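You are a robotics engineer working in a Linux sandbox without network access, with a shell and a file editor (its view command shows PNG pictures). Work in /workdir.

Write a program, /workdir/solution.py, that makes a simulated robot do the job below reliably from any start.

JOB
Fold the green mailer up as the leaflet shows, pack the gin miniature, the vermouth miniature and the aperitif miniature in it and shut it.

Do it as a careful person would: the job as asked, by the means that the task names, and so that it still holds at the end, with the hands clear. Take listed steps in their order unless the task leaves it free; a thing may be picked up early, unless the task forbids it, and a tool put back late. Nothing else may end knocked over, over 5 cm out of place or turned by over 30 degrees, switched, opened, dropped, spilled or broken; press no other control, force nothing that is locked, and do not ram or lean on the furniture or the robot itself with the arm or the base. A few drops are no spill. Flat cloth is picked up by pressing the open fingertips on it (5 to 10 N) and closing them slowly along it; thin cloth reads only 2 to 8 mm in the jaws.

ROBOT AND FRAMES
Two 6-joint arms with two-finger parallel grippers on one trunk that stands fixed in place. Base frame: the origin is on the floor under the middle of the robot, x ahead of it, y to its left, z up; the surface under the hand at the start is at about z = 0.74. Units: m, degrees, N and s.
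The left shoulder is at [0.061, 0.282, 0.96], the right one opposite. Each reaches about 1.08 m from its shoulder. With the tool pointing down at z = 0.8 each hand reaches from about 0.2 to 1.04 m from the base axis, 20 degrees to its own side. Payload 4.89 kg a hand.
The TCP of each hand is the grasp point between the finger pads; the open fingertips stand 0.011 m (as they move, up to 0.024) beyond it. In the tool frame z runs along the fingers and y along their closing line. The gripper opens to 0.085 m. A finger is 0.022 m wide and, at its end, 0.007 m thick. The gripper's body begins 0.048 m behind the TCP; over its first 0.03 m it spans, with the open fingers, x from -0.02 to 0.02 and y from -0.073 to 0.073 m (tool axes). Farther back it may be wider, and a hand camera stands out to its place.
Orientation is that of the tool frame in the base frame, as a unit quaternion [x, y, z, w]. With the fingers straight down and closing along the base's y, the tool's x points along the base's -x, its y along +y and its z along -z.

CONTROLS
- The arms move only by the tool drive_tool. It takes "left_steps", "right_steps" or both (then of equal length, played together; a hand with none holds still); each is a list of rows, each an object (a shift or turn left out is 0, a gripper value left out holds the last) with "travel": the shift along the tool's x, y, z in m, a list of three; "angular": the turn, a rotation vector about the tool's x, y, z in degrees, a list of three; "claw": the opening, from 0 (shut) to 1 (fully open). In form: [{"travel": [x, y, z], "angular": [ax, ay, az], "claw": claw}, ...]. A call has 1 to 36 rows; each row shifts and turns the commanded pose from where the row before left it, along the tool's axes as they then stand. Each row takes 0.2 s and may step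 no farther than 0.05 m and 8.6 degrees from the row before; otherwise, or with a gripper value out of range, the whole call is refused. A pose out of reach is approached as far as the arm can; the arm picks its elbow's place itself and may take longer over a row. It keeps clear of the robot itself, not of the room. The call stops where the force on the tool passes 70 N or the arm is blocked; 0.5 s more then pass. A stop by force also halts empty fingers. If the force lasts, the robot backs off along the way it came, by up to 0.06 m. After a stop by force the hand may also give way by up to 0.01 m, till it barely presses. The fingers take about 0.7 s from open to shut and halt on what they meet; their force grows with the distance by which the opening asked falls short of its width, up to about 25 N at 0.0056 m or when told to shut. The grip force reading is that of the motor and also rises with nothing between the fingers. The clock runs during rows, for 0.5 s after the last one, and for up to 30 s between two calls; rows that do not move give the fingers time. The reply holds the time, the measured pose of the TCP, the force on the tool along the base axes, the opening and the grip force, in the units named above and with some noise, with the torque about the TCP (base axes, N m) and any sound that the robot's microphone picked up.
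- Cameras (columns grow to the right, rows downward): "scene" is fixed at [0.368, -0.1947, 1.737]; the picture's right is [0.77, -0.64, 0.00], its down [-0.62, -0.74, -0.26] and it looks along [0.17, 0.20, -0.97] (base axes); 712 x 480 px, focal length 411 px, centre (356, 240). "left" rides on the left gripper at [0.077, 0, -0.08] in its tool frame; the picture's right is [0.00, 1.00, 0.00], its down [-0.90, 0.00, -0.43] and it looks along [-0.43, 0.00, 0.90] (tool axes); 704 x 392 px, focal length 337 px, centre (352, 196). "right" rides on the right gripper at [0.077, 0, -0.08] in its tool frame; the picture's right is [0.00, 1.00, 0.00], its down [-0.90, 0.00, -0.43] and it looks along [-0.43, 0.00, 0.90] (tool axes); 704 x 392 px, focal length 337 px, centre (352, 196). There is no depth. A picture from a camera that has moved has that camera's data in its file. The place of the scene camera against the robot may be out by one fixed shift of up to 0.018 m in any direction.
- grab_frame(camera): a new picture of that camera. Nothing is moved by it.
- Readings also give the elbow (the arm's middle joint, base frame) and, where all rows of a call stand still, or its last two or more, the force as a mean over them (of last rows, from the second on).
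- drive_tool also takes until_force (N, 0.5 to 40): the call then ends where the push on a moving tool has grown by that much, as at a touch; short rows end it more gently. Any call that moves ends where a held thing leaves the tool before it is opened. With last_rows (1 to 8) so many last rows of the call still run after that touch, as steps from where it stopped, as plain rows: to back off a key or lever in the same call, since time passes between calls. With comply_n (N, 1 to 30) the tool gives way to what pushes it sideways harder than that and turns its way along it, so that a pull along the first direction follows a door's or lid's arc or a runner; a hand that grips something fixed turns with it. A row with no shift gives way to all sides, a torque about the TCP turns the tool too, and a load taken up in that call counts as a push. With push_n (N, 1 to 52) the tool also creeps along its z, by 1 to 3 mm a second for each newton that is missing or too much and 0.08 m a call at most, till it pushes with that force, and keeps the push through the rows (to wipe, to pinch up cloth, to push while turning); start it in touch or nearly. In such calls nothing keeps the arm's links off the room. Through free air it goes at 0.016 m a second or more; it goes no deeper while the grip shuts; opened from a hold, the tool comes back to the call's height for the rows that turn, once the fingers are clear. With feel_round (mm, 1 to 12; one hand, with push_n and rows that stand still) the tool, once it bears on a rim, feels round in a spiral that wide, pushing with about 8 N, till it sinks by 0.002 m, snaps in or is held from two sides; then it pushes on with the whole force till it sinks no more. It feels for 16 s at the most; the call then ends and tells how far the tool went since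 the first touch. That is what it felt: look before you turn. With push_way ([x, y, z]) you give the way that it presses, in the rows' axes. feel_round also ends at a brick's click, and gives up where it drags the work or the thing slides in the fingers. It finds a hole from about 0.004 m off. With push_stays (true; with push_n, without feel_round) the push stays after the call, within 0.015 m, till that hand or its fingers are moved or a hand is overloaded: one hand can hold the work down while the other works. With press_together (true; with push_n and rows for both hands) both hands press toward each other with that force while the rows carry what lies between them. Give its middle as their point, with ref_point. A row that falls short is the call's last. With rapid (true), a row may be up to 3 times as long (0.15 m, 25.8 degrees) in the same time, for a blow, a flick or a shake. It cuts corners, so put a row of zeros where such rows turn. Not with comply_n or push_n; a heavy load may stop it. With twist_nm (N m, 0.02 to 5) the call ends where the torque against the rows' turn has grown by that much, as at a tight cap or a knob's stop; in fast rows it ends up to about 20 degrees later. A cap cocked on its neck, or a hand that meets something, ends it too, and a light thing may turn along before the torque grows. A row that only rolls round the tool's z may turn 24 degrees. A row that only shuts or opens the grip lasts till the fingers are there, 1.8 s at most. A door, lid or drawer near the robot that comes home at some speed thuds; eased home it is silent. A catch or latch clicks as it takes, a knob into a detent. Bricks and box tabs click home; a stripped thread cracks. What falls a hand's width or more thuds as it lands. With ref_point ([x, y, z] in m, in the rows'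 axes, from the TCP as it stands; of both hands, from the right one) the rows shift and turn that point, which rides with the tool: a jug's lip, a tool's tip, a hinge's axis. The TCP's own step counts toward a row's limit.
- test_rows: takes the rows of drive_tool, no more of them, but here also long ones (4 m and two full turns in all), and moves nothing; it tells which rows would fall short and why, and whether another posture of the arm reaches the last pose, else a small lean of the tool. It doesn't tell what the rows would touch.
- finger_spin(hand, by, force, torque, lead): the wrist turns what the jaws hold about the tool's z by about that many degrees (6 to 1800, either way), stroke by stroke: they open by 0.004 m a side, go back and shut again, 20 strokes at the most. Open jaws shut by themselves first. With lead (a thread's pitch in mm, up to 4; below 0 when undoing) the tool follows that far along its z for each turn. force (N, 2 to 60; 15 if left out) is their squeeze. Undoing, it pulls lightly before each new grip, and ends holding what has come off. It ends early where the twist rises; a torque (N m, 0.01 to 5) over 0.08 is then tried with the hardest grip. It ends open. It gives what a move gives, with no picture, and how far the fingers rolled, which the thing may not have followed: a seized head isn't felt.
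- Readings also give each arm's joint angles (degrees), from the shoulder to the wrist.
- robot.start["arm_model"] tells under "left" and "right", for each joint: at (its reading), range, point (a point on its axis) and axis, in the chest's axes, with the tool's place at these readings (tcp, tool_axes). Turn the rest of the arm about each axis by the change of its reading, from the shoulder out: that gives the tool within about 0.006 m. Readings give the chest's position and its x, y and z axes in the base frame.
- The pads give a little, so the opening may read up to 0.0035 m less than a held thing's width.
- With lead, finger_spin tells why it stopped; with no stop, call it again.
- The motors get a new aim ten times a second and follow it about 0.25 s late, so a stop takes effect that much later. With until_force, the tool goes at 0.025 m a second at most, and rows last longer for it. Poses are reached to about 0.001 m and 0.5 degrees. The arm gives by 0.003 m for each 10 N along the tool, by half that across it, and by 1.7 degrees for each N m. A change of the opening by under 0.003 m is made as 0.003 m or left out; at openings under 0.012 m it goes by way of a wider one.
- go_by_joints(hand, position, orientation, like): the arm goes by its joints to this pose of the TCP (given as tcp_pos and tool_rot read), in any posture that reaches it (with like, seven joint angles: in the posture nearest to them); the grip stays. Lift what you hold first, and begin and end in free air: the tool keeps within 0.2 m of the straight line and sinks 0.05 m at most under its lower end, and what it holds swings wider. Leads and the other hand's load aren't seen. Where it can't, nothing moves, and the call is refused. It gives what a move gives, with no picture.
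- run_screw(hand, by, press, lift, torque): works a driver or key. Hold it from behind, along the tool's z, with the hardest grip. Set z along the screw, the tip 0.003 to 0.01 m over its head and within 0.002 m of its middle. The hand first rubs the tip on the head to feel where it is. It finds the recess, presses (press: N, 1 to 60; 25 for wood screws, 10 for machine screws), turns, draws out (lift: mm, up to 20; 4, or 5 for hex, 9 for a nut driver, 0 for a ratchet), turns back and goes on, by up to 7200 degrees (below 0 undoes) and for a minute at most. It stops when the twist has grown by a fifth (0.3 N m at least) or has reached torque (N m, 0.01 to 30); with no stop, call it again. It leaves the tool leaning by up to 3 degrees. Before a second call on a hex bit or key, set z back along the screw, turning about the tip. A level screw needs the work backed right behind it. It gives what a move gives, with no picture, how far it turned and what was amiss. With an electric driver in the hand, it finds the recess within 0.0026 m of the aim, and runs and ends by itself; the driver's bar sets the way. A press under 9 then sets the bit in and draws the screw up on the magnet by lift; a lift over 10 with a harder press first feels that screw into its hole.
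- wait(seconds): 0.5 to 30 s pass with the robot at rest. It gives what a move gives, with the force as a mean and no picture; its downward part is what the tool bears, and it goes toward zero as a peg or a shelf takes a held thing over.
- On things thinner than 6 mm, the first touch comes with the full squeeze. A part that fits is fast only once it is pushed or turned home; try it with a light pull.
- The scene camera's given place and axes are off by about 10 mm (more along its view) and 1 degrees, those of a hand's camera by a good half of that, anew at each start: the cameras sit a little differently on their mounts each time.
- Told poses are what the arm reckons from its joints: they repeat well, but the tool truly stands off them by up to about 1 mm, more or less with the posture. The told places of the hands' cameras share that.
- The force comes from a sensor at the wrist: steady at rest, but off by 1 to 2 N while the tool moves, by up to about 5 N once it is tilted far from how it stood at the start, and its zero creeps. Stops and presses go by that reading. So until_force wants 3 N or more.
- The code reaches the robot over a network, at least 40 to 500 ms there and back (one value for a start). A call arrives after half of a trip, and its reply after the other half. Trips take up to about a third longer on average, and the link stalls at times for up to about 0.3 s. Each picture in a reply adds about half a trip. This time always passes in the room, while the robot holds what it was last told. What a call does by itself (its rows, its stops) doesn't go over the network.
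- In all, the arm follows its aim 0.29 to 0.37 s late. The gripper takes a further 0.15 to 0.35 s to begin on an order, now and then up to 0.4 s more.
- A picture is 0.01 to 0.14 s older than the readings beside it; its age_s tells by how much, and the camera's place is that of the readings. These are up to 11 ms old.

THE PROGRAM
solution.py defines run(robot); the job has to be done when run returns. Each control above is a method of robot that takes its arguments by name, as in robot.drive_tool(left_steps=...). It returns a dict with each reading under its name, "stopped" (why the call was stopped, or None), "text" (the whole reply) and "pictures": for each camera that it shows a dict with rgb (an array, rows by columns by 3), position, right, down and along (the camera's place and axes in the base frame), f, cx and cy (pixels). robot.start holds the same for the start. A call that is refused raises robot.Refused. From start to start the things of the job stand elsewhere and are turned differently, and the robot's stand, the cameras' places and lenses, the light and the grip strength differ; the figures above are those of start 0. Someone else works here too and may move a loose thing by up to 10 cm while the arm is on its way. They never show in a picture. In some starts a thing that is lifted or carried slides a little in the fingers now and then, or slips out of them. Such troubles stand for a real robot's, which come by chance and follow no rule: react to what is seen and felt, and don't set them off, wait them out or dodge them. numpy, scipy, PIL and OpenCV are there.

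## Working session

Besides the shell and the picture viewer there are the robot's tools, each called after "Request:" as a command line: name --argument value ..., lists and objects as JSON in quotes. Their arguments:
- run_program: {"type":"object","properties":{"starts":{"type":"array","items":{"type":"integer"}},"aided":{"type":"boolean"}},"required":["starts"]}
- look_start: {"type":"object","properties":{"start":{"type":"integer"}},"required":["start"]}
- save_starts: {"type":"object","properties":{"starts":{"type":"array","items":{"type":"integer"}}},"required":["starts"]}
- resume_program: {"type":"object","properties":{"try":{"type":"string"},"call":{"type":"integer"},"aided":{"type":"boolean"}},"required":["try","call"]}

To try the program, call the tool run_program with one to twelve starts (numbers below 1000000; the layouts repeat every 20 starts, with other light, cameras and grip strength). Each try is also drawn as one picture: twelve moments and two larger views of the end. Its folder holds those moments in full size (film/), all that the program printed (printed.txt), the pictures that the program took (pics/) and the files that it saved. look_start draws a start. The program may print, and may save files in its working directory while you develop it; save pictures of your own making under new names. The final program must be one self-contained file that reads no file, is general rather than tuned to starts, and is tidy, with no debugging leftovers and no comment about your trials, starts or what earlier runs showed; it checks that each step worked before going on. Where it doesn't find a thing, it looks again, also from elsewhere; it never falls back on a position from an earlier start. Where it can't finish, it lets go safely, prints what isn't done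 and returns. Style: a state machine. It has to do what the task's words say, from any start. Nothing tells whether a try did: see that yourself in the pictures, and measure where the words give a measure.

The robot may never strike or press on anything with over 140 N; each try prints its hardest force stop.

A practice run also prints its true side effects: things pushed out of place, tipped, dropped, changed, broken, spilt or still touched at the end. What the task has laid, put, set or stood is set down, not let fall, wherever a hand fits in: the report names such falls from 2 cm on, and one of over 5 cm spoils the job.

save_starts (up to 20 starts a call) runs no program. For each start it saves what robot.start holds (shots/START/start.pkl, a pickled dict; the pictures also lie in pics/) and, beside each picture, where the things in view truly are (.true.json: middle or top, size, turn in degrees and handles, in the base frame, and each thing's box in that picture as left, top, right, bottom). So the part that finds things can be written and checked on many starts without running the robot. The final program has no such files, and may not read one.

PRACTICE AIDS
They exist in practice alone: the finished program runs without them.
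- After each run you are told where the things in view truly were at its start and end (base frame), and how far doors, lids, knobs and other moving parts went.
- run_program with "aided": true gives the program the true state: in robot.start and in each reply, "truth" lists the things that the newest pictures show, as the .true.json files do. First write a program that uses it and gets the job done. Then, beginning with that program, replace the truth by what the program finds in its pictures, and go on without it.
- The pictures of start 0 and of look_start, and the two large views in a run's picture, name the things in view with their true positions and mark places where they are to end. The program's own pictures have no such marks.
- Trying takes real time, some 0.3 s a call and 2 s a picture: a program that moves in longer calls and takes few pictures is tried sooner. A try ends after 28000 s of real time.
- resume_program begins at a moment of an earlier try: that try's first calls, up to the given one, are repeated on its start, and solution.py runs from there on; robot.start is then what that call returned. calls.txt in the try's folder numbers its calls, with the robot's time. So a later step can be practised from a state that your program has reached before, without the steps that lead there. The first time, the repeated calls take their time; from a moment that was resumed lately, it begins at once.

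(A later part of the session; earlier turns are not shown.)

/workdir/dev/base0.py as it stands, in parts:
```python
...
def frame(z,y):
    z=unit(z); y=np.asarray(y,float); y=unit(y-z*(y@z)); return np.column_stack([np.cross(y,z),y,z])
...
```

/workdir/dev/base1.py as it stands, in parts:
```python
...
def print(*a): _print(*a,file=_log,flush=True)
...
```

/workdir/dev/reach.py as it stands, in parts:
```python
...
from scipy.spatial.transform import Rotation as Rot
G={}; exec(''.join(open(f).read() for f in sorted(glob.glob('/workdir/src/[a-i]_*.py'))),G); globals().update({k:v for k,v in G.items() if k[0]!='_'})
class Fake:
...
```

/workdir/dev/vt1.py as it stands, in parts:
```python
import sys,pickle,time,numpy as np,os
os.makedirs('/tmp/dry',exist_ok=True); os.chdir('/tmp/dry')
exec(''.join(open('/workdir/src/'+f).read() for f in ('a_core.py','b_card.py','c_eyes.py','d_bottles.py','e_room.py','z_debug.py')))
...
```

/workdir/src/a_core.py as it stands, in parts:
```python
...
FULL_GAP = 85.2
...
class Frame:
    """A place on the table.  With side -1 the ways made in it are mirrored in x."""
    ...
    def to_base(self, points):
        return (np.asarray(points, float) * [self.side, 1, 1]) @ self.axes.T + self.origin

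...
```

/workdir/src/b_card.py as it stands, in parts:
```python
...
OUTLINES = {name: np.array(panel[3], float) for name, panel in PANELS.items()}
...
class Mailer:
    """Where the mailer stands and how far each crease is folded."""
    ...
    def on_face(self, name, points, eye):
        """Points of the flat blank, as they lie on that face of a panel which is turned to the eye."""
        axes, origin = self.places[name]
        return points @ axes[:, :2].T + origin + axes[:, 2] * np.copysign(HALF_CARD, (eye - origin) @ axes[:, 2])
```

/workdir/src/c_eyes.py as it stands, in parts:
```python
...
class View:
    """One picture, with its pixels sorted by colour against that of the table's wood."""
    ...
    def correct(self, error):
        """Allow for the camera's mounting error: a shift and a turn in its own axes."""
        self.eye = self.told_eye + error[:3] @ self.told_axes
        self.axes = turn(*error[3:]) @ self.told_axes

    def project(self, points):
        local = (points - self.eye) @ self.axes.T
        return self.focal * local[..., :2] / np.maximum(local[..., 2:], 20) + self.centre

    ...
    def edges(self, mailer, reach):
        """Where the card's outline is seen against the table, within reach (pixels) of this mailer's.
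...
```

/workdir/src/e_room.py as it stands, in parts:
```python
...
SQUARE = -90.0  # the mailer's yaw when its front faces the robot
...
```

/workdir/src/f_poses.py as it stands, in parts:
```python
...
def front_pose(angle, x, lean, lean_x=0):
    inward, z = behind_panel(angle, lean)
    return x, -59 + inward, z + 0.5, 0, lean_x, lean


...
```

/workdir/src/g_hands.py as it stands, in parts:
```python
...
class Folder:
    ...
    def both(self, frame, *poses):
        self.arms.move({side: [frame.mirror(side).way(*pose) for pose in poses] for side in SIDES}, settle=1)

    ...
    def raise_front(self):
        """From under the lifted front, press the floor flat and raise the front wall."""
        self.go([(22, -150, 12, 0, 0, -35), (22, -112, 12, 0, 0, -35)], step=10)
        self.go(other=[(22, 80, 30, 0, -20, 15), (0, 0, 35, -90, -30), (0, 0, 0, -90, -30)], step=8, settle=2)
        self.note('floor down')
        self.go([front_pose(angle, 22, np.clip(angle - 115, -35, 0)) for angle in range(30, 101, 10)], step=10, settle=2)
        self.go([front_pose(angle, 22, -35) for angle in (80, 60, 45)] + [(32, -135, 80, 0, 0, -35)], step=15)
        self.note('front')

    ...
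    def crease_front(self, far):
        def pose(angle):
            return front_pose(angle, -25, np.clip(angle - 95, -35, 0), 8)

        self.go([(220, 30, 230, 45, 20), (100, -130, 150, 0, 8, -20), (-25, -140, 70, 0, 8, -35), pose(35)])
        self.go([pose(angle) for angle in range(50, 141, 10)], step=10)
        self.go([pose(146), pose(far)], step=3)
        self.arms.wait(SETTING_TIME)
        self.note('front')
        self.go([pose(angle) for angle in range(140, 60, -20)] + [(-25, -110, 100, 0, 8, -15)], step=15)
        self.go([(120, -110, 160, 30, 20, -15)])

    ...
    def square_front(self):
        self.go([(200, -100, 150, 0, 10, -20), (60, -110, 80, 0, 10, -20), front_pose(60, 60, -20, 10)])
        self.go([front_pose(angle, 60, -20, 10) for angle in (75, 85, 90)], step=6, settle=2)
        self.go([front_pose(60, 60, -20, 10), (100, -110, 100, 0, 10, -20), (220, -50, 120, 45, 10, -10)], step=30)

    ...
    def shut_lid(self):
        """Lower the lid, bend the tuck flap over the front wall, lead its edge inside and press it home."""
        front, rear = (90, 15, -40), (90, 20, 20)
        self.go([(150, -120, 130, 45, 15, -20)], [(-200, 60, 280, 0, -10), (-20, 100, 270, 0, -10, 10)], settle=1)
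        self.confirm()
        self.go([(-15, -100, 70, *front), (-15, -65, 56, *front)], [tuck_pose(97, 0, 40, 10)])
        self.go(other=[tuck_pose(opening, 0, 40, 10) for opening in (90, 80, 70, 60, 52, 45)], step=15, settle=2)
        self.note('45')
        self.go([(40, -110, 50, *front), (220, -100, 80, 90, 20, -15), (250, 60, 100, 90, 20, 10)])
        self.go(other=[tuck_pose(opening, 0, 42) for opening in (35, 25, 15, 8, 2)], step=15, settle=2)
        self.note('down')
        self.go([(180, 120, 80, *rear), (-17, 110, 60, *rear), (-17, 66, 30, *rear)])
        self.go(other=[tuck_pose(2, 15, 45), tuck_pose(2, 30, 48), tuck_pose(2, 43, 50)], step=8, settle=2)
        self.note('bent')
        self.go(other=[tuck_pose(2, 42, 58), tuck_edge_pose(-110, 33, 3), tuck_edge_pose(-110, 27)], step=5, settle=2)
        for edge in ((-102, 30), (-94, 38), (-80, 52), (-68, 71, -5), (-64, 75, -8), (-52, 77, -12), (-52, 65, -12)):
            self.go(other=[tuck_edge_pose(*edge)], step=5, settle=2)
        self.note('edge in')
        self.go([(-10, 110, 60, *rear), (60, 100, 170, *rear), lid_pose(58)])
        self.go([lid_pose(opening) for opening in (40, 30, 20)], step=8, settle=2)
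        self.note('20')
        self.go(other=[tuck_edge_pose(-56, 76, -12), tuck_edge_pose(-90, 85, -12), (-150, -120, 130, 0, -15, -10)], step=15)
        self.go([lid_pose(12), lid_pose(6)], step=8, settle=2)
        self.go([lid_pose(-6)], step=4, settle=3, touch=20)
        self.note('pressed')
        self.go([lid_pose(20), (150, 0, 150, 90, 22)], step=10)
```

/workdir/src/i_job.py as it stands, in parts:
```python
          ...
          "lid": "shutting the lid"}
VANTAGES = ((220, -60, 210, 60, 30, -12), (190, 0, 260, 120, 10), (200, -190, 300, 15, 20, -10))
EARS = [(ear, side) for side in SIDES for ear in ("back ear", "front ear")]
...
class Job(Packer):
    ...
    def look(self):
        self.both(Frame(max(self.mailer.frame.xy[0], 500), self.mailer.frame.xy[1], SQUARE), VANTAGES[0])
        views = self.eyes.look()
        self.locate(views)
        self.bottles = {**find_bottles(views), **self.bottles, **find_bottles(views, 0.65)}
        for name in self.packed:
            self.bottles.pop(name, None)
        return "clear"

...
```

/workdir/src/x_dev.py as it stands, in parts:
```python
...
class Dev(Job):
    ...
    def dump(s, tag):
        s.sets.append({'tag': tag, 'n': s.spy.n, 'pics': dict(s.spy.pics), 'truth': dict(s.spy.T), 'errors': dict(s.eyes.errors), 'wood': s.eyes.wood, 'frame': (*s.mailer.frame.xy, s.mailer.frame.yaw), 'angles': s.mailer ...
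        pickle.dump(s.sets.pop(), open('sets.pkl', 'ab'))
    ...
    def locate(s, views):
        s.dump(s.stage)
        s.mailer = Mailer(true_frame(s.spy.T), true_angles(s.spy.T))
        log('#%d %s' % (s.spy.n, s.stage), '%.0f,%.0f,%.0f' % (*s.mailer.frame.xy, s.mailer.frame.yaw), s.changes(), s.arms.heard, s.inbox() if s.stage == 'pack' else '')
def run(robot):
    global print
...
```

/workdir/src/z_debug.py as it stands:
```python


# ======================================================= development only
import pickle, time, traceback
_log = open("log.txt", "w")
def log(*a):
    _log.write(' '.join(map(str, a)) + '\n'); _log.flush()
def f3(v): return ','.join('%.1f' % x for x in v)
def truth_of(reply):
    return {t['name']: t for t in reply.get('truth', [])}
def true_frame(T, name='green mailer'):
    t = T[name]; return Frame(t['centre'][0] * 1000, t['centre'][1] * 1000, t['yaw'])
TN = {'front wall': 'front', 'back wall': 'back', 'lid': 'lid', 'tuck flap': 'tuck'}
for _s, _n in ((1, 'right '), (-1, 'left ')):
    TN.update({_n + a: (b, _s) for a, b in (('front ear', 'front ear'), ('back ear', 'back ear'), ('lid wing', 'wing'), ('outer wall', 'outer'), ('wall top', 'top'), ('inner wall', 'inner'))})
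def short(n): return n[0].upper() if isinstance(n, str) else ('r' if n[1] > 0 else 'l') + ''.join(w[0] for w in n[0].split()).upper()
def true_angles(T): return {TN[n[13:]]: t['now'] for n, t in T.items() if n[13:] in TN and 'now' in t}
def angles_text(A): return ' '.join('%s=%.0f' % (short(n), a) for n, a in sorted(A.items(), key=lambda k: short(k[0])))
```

```bash
cd /workdir; python3 - <<'EOF'
p='src/g_hands.py'; s=open(p).read()
s=s.replace('[(22, -150, 12, 0, 0, -35), (22, -112, 12, 0, 0, -35)]','[(22, -150, 12, 0, 0, -30), (22, -112, 12, 0, 0, -30)]')
s=s.replace('np.clip(angle - 115, -35, 0)','np.clip(angle - 115, -30, 0)').replace('front_pose(angle, 22, -35)','front_pose(angle, 22, -30)').replace('(32, -135, 80, 0, 0, -35)','(32, -135, 80, 0, 0, -30)')
s=s.replace('np.clip(angle - 95, -35, 0)','np.clip(angle - 95, -30, 0)').replace('(-25, -140, 70, 0, 8, -35)','(-25, -140, 70, 0, 8, -30)')
s=s.replace('(220, -100, 80, 90, 20, -15), (250, 60, 100, 90, 20, 10)','(100, -105, 60, 90, 12, -20), (210, -60, 80, 90, 12), (250, 60, 100, 90, 20, 10)')
s=s.replace('(200, -100, 150, 0, 10, -20), (60','(150, -80, 150, 0, 5, -10), (60')
open(p,'w').write(s)
EOF
cat > dev/data.py <<'EOF'
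import sys,pickle,glob,time,os,numpy as np
os.makedirs('/tmp/dry',exist_ok=True); os.chdir('/tmp/dry')
exec(''.join(open(f).read() for f in sorted(glob.glob('/workdir/src/[a-i]_*.py'))+['/workdir/src/z_debug.py']))
np.set_printoptions(precision=1,suppress=True,linewidth=200)
def sets(run):
    f=open(f'/workdir/runs/{run}/sets.pkl','rb'); out=[]
    while True:
        try: out.append(pickle.load(f))
        except EOFError: return out
def views_of(x):
    V=[View(c,x['pics'][c],x['wood']) for c in ('scene','left','right')]
    for v in V: v.correct(x['errors'][v.camera])
    return V
def true_mailer(x): return Mailer(true_frame(x['truth']),true_angles(x['truth']))
def overlay(view,mailer,reach=0,gain=1.5):
    im=np.clip(view.rgb[:,:,::-1]*gain,0,255).astype(np.uint8).copy()
    if mailer:
        for n,o in OUTLINES.items(): cv2.polylines(im,[np.int32(np.round(8*np.clip(view.project(mailer.on_face(n,o,view.eye)),-3000,3000)))],True,(255,255,0),1,cv2.LINE_AA,3)
    if reach:
        for n,(p,nn,px) in view.edges(mailer,reach).items():
            for q in px: cv2.circle(im,(int(round(q[0])),int(round(q[1]))),1,(0,0,255),-1)
    return im
def crop(view,im,mailer,w=260,h=240):
    c=view.project(mailer.frame.to_base([0,20,60])); return cv2.getRectSubPix(im,(w,h),(float(c[0]),float(c[1])))
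EOF
python3 - <<'EOF'
import sys; sys.path.insert(0,'/workdir/dev')
from data import *
S=[x for x in sets('070_start3') if x['tag']!='confirm']; print([(x['n'],x['tag']) for x in S])
rows=[]
for x in [S[k] for k in (3,4,5,8,9,16)]:
    V=views_of(x); m=true_mailer(x)
    rows.append(np.hstack([cv2.resize(crop(V[0],overlay(V[0],None),m,160,160),(294,294))]+[cv2.resize(overlay(v,None),(528,294)) for v in V[1:]]))
cv2.imwrite('/workdir/v/a.jpg',np.vstack(rows))
EOF
```

```text
[(29, 'place'), (45, 'place'), (57, 'place'), (84, 'walls'), (108, 'upright'), (125, 'ears'), (142, 'ears'), (159, 'square'), (181, 'sides'), (211, 'sides'), (234, 'sides'), (265, 'sides'), (286, 'pack'), (306, 'pack'), (324, 'pack'), (337, 'wings'), (350, 'wings'), (378, 'lid')]
```

View /workdir/v/a.jpg

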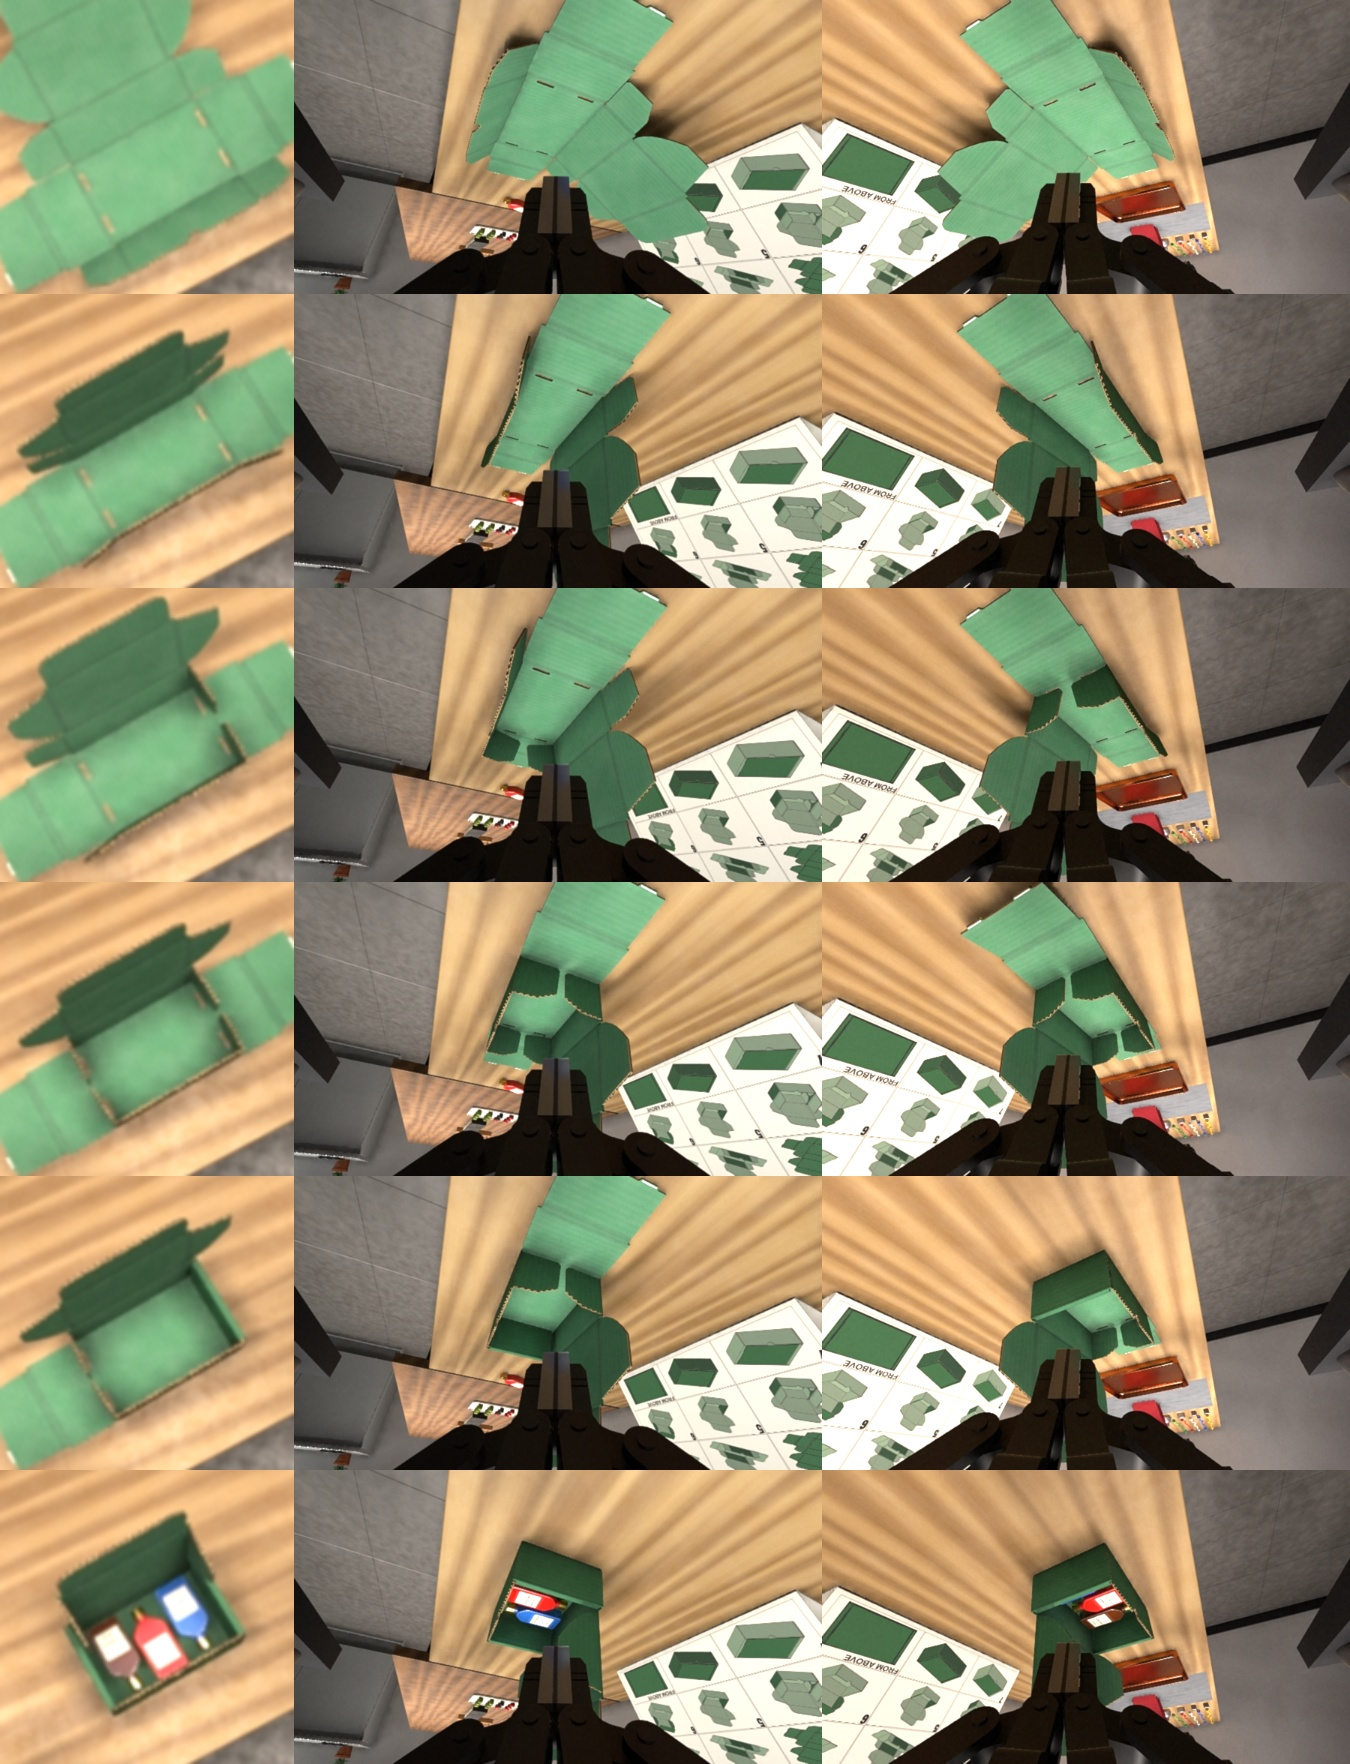

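```bash
cd /workdir; python3 - <<'EOF'
p='src/i_job.py'; s=open(p).read()
s=s.replace('VANTAGES = ((220, -60, 210, 60, 30, -12), (190, 0, 260, 120, 10), (200, -190, 300, 15, 20, -10))','VANTAGES = ((250, 0, 215, 90, 28, 0, FULL_GAP), (230, -70, 240, 55, 22, -10, FULL_GAP))')
s=s.replace('max(self.mailer.frame.xy[0], 500)','max(self.mailer.frame.xy[0], 470)')
open(p,'w').write(s)
p='src/x_dev.py'; s=open(p).read()
s=s.replace('''        s.dump(s.stage)
''','''        s.dump(s.stage)
        if s.stage != 'place':
            s.both(Frame(max(s.mailer.frame.xy[0], 470), s.mailer.frame.xy[1], SQUARE), VANTAGES[1]); s.eyes.look('left', 'right'); s.dump('second')
''')
open(p,'w').write(s)
EOF
dev/mk
```

```text
(no output)
```

Request:
run_program --starts '[6,7,13]' --aided true

```text
start 6: the program ran to its end; ended at 998 s after 523 calls; force stops 0; side effects: none; picture: runs/072_start6/film.png
truly, at the start (base frame, m): green mailer middle [0.376, 0.09, 0.742], turned -92.0 degrees; gin miniature middle [0.466, 0.321, 0.751], turned 108.0 degrees; green mailer inside top [0.38, 0.09, 0.743], turned -92.0 degrees; vermouth miniature middle [0.626, 0.256, 0.75], turned 167.0 degrees; aperitif miniature middle [0.676, -0.292, 0.75], turned 174.0 degrees; green mailer right lid wing middle [0.554, -0.021, 0.741], turned to 0.0 degrees (shut 90.0, open 0.0); green mailer right back ear middle [0.462, -0.028, 0.742], turned to 0.0 degrees (shut 90.0, open 0.0); green mailer right inner wall middle [0.37, -0.107, 0.742], turned to -0.0 degrees (shut 90.0, open 0.0); green mailer right wall top middle [0.371, -0.071, 0.742], turned to -0.0 degrees (shut 90.0, open 0.0); green mailer right outer wall middle [0.372, -0.036, 0.742], turned to -0.0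 degrees (shut 90.0, open 0.0); green mailer left lid wing middle [0.561, 0.191, 0.741], turned to -0.0 degrees (shut 90.0, open 0.0); green mailer left back ear middle [0.469, 0.204, 0.741], turned to 0.0 degrees (shut 90.0, open 0.0); green mailer lid middle [0.557, 0.085, 0.741], turned to -0.0 degrees (shut 90.0, open 0.0); green mailer left inner wall middle [0.381, 0.287, 0.742], turned to 0.0 degrees (shut 90.0, open 0.0); green mailer back wall middle [0.467, 0.088, 0.741], turned to 0.0 degrees (shut 90.0, open 0.0); green mailer left wall top middle [0.38, 0.252, 0.742], turned to -0.0 degrees (shut 90.0, open 0.0)
truly, at the end (base frame, m): green mailer right wall top middle [0.456, -0.092, 0.806], turned to 93.8 degrees (shut 90.0, open 0.0); green mailer left wall top middle [0.467, 0.088, 0.806], turned to 93.0 degrees (shut 90.0, open 0.0); green mailer right outer wall middle [0.456, -0.095, 0.774], turned to 89.6 degrees (shut 90.0, open 0.0); green mailer right lid wing middle [0.458, -0.084, 0.78], turned to 90.1 degrees (shut 90.0, open 0.0); green mailer right inner wall middle [0.456, -0.088, 0.774], turned to 85.6 degrees (shut 90.0, open 0.0); green mailer left outer wall middle [0.467, 0.092, 0.774], turned to 89.6 degrees (shut 90.0, open 0.0); green mailer left lid wing middle [0.468, 0.08, 0.78], turned to 89.6 degrees (shut 90.0, open 0.0); green mailer left inner wall middle [0.467, 0.084, 0.774], turned to 86.4 degrees (shut 90.0, open 0.0); green mailer lid middle [0.462, -0.002, 0.804], turned to 91.5 degrees (shut 90.0, open 0.0); green mailer front wall middle [0.402, 0.002, 0.774], turned to 89.6 degrees (shut 90.0, open 0.0); green mailer tuck flap middle [0.405, 0.002, 0.773], turned to 88.1 degrees (shut 90.0, open 0.0); green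 mailer back wall middle [0.52, -0.005, 0.774], turned to 90.8 degrees (shut 90.0, open 0.0); copper tray middle [0.495, 0.545, 0.751], turned -90.0 degrees
truly, parts that move: green mailer right lid wing turns from 90 (shut) to 0 (open) degrees: 0 at the start, 0 to 171.7 on the way, 90.1 at the end; green mailer right back ear turns from 90 (shut) to 0 (open) degrees: 0 at the start, -22.1 to 157.1 on the way, 89.5 at the end; green mailer right inner wall turns from 90 (shut) to 0 (open) degrees: -0 at the start, -0 to 109.1 on the way, 85.6 at the end; green mailer right wall top turns from 90 (shut) to 0 (open) degrees: -0 at the start, -0 to 95 on the way, 93.8 at the end; green mailer right outer wall turns from 90 (shut) to 0 (open) degrees: -0 at the start, -0 to 90.4 on the way, 89.6 at the end; green mailer left lid wing turns from 90 (shut) to 0 (open) degrees: -0 at the start, -0 to 170.5 on the way, 89.6 at the end; green mailer left back ear turns from 90 (shut) to 0 (open) degrees: 0 at the start, -22.1 to 158.5 on the way, 89.5 at the end; green mailer lid turns from 90 (shut) to 0 (open) degrees: -0 at the start, -4.1 to 91.5 on the way, 91.5 at the end

start 7: the program ran to its end; ended at 848 s after 418 calls; force stops 0; side effects: none; picture: runs/072_start7/film.png
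truly, at the start (base frame, m): green mailer middle [0.495, -0.011, 0.741], turned -80.0 degrees; gin miniature middle [0.49, 0.281, 0.75], turned 144.0 degrees; green mailer inside top [0.499, -0.011, 0.743], turned -80.0 degrees; vermouth miniature middle [0.733, 0.264, 0.75], turned 19.0 degrees; aperitif miniature middle [0.593, -0.362, 0.75], turned -90.0 degrees; green mailer right back ear middle [0.605, -0.11, 0.741], turned to 0.0 degrees (shut 90.0, open 0.0); green mailer right inner wall middle [0.53, -0.205, 0.741], turned to 0.0 degrees (shut 90.0, open 0.0); green mailer right wall top middle [0.524, -0.171, 0.741], turned to 0.0 degrees (shut 90.0, open 0.0); green mailer right lid wing middle [0.693, -0.084, 0.741], turned to 0.0 degrees (shut 90.0, open 0.0); green mailer right outer wall middle [0.518, -0.135, 0.741], turned to -0.0 degrees (shut 90.0, open 0.0); green mailer left inner wall middle [0.461, 0.183, 0.741], turned to 0.0 degrees (shut 90.0, open 0.0); green mailer left wall top middle [0.467, 0.148, 0.741], turned to 0.0 degrees (shut 90.0, open 0.0); green mailer left back ear middle [0.564, 0.119, 0.741], turned to 0.0 degrees (shut 90.0, open 0.0); green mailer left outer wall middle [0.473, 0.113, 0.741], turned to -0.0 degrees (shut 90.0, open 0.0); green mailer back wall middle [0.586, 0.005, 0.741], turned to -0.0 degrees (shut 90.0, open 0.0); green mailer right front ear middle [0.427, -0.142, 0.741], turned to -0.0 degrees (shut 90.0, open 0.0)
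truly, at the end (base frame, m): green mailer middle [0.552, 0.002, 0.741], turned -89.0 degrees; green mailer right wall top middle [0.554, -0.088, 0.806], turned to 91.3 degrees (shut 90.0, open 0.0); green mailer left wall top middle [0.551, 0.092, 0.806], turned to 92.5 degrees (shut 90.0, open 0.0); green mailer right outer wall middle [0.554, -0.092, 0.774], turned to 89.6 degrees (shut 90.0, open 0.0); green mailer left outer wall middle [0.551, 0.095, 0.774], turned to 89.6 degrees (shut 90.0, open 0.0); green mailer right lid wing middle [0.555, -0.08, 0.78], turned to 91.1 degrees (shut 90.0, open 0.0); green mailer left lid wing middle [0.552, 0.082, 0.78], turned to 93.6 degrees (shut 90.0, open 0.0); green mailer right inner wall middle [0.554, -0.085, 0.774], turned to 88.0 degrees (shut 90.0, open 0.0); green mailer left inner wall middle [0.551, 0.088, 0.774], turned to 86.9 degrees (shut 90.0, open 0.0); green mailer lid middle [0.553, 0.002, 0.804], turned to 91.5 degrees (shut 90.0, open 0.0); green mailer front wall middle [0.493, 0.001, 0.774], turned to 89.6 degrees (shut 90.0, open 0.0); green mailer tuck flap middle [0.496, 0.001, 0.773], turned to 88.1 degrees (shut 90.0, open 0.0); green mailer back wall middle [0.611, 0.003, 0.774], turned to 90.8 degrees (shut 90.0, open 0.0); copper tray middle [0.595, 0.495, 0.751], turned -90.0 degrees
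truly, parts that move: green mailer right back ear turns from 90 (shut) to 0 (open) degrees: 0 at the start, -23.2 to 157.9 on the way, 89.5 at the end; green mailer right inner wall turns from 90 (shut) to 0 (open) degrees: 0 at the start, 0 to 109.3 on the way, 88 at the end; green mailer right wall top turns from 90 (shut) to 0 (open) degrees: 0 at the start, 0 to 97.9 on the way, 91.3 at the end; green mailer right lid wing turns from 90 (shut) to 0 (open) degrees: 0 at the start, 0 to 172 on the way, 91.1 at the end; green mailer right outer wall turns from 90 (shut) to 0 (open) degrees: -0 at the start, -0 to 90 on the way, 89.6 at the end; green mailer left inner wall turns from 90 (shut) to 0 (open) degrees: 0 at the start, 0 to 109.8 on the way, 86.9 at the end; green mailer left wall top turns from 90 (shut) to 0 (open) degrees: 0 at the start, 0 to 98.3 on the way, 92.5 at the end; green mailer left back ear turns from 90 (shut) to 0 (open) degrees: 0 at the start, -23.2 to 162.9 on the way, 89.5 at the end

start 13: the program ran to its end; ended at 998 s after 482 calls; force stops 0; side effects: none; picture: runs/072_start13/film.png
truly, at the start (base frame, m): green mailer middle [0.745, -0.091, 0.742], turned 83.0 degrees; gin miniature middle [0.658, 0.134, 0.75], turned -125.0 degrees; green mailer inside top [0.741, -0.091, 0.743], turned 83.0 degrees; vermouth miniature middle [0.874, 0.262, 0.75], turned 71.0 degrees; aperitif miniature middle [0.556, -0.328, 0.75], turned 170.0 degrees; green mailer right inner wall middle [0.769, 0.104, 0.742], turned to -0.0 degrees (shut 90.0, open 0.0); green mailer right back ear middle [0.669, 0.035, 0.742], turned to -0.0 degrees (shut 90.0, open 0.0); green mailer right wall top middle [0.765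, 0.069, 0.742], turned to -0.0 degrees (shut 90.0, open 0.0); green mailer right lid wing middle [0.577, 0.036, 0.742], turned to -0.0 degrees (shut 90.0, open 0.0); green mailer right outer wall middle [0.76, 0.034, 0.742], turned to 0.0 degrees (shut 90.0, open 0.0); green mailer left lid wing middle [0.551, -0.174, 0.742], turned to -0.0 degrees (shut 90.0, open 0.0); green mailer left back ear middle [0.641, -0.196, 0.742], turned to -0.0 degrees (shut 90.0, open 0.0); green mailer right front ear middle [0.848, 0.013, 0.742], turned to -0.0 degrees (shut 90.0, open 0.0); green mailer back wall middle [0.654, -0.08, 0.742], turned to 0.0 degrees (shut 90.0, open 0.0); green mailer left inner wall middle [0.72, -0.287, 0.742], turned to -0.0 degrees (shut 90.0, open 0.0); copper tray middle [0.645, 0.445, 0.751], turned -90.0 degrees
truly, at the end (base frame, m): green mailer left wall top middle [0.596, 0.091, 0.806], turned to 91.7 degrees (shut 90.0, open 0.0); green mailer right wall top middle [0.608, -0.089, 0.806], turned to 91.1 degrees (shut 90.0, open 0.0); green mailer left outer wall middle [0.596, 0.094, 0.774], turned to 89.6 degrees (shut 90.0, open 0.0); green mailer right outer wall middle [0.608, -0.093, 0.774], turned to 89.6 degrees (shut 90.0, open 0.0); green mailer left lid wing middle [0.597, 0.082, 0.78], turned to 91.0 degrees (shut 90.0, open 0.0); green mailer right lid wing middle [0.608, -0.081, 0.78], turned to 90.6 degrees (shut 90.0, open 0.0); green mailer left inner wall middle [0.596, 0.087, 0.774], turned to 87.7 degrees (shut 90.0, open 0.0); green mailer right inner wall middle [0.607, -0.086, 0.774], turned to 88.2 degrees (shut 90.0, open 0.0); green mailer lid middle [0.602, 0.001, 0.804], turned to 91.5 degrees (shut 90.0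, open 0.0); green mailer front wall middle [0.543, -0.003, 0.774], turned to 89.6 degrees (shut 90.0, open 0.0); green mailer tuck flap middle [0.546, -0.003, 0.773], turned to 88.1 degrees (shut 90.0, open 0.0); green mailer back wall middle [0.66, 0.004, 0.774], turned to 90.8 degrees (shut 90.0, open 0.0); copper tray middle [0.645, 0.445, 0.751], turned -90.0 degrees
truly, parts that move: green mailer right inner wall turns from 90 (shut) to 0 (open) degrees: -0 at the start, -0 to 100.5 on the way, 88.2 at the end; green mailer right back ear turns from 90 (shut) to 0 (open) degrees: -0 at the start, -22.5 to 158.9 on the way, 89.5 at the end; green mailer right wall top turns from 90 (shut) to 0 (open) degrees: -0 at the start, -0 to 97.8 on the way, 91.1 at the end; green mailer right lid wing turns from 90 (shut) to 0 (open) degrees: -0 at the start, -0 to 171.8 on the way, 90.6 at the end; green mailer right outer wall turns from 90 (shut) to 0 (open) degrees: 0 at the start, 0 to 90 on the way, 89.6 at the end; green mailer left lid wing turns from 90 (shut) to 0 (open) degrees: -0 at the start, -0 to 172 on the way, 91 at the end; green mailer left back ear turns from 90 (shut) to 0 (open) degrees: -0 at the start, -22.5 to 158.1 on the way, 89.5 at the end; green mailer right front ear turns from 90 (shut) to 0 (open) degrees: -0 at the start, -23.6 to 162.6 on the way, 89.5 at the end
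```

```bash
cd /workdir; for d in runs/072_*; do echo == $d; grep -A1 -E '^(Setback|DEFEAT|CRASH|END)' $d/log.txt | grep -v '^--' | cut -c1-230; done
```

```text
== runs/072_start13
Setback while laying the blank square: left hand out of reach, approached as far as the arm can: row 4 (row 4: joint 3 at its end (1 is at the shoulder); short by 0.019 m and 0.0 degrees)
  #55 at r -8.4,239.6,149.7 F -0.2,0.4,-0.3 | l 72.7,-96.8,130.8 F -0.1,0.1,-0.1  
END done t=997 {'lay the blank square': 5}
== runs/072_start6
Setback while raising the front and back walls: the card's edge slipped off the finger
  #99 at r 22.4,-97.1,107.1 F -0.2,-0.2,-0.3 | l 22.6,79.2,5.3 F -0.7,-1.0,23.9  
Setback while raising the front and back walls: the card's edge slipped off the finger
  #123 at r 21.9,-98.2,110.2 F 0.4,-0.0,-0.5 | l 23.0,77.9,5.4 F 2.2,-1.5,21.4  
Setback while rolling the sides in: the card's edge slipped off the finger
  #323 at l 232.3,0.5,30.9 F -0.3,-0.1,0.7 | r -42.6,-9.0,3.8 F -2.1,-3.7,24.9  
END done t=997 {'lay the blank square': 2, 'raise the front and back walls': 3, 'get over its setbacks': 3, 'lift the left side': 2}
== runs/072_start7
END done t=848 {'lay the blank square': 2}
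```

```bash
cd /workdir; python3 - <<'EOF'
import sys; sys.path.insert(0,'/workdir/dev')
from data import *
S=[x for x in sets('072_start7') if x['tag']!='confirm']; print([(x['n'],x['tag']) for x in S if x['tag']!='second'])
I=[i for i,x in enumerate(S) if x['tag'] not in('second','place')]
rows=[]
for i in [I[k] for k in (1,5,6,9,12,14)]:
    x=S[i]; V=views_of(x); m=true_mailer(x); W=views_of(S[i+1])
    rows.append(np.hstack([cv2.resize(crop(V[0],overlay(V[0],None),m,160,160),(235,235))]+[cv2.resize(overlay(v,None,0,1.2),(422,235)) for v in (V[2],W[2])]))
cv2.imwrite('/workdir/v/a.jpg',np.vstack(rows))
EOF
```

```text
[(29, 'place'), (41, 'place'), (53, 'place'), (81, 'walls'), (108, 'upright'), (128, 'ears'), (148, 'ears'), (168, 'square'), (194, 'sides'), (227, 'sides'), (252, 'sides'), (285, 'sides'), (308, 'pack'), (331, 'pack'), (352, 'pack'), (368, 'wings'), (384, 'wings'), (415, 'lid')]
```

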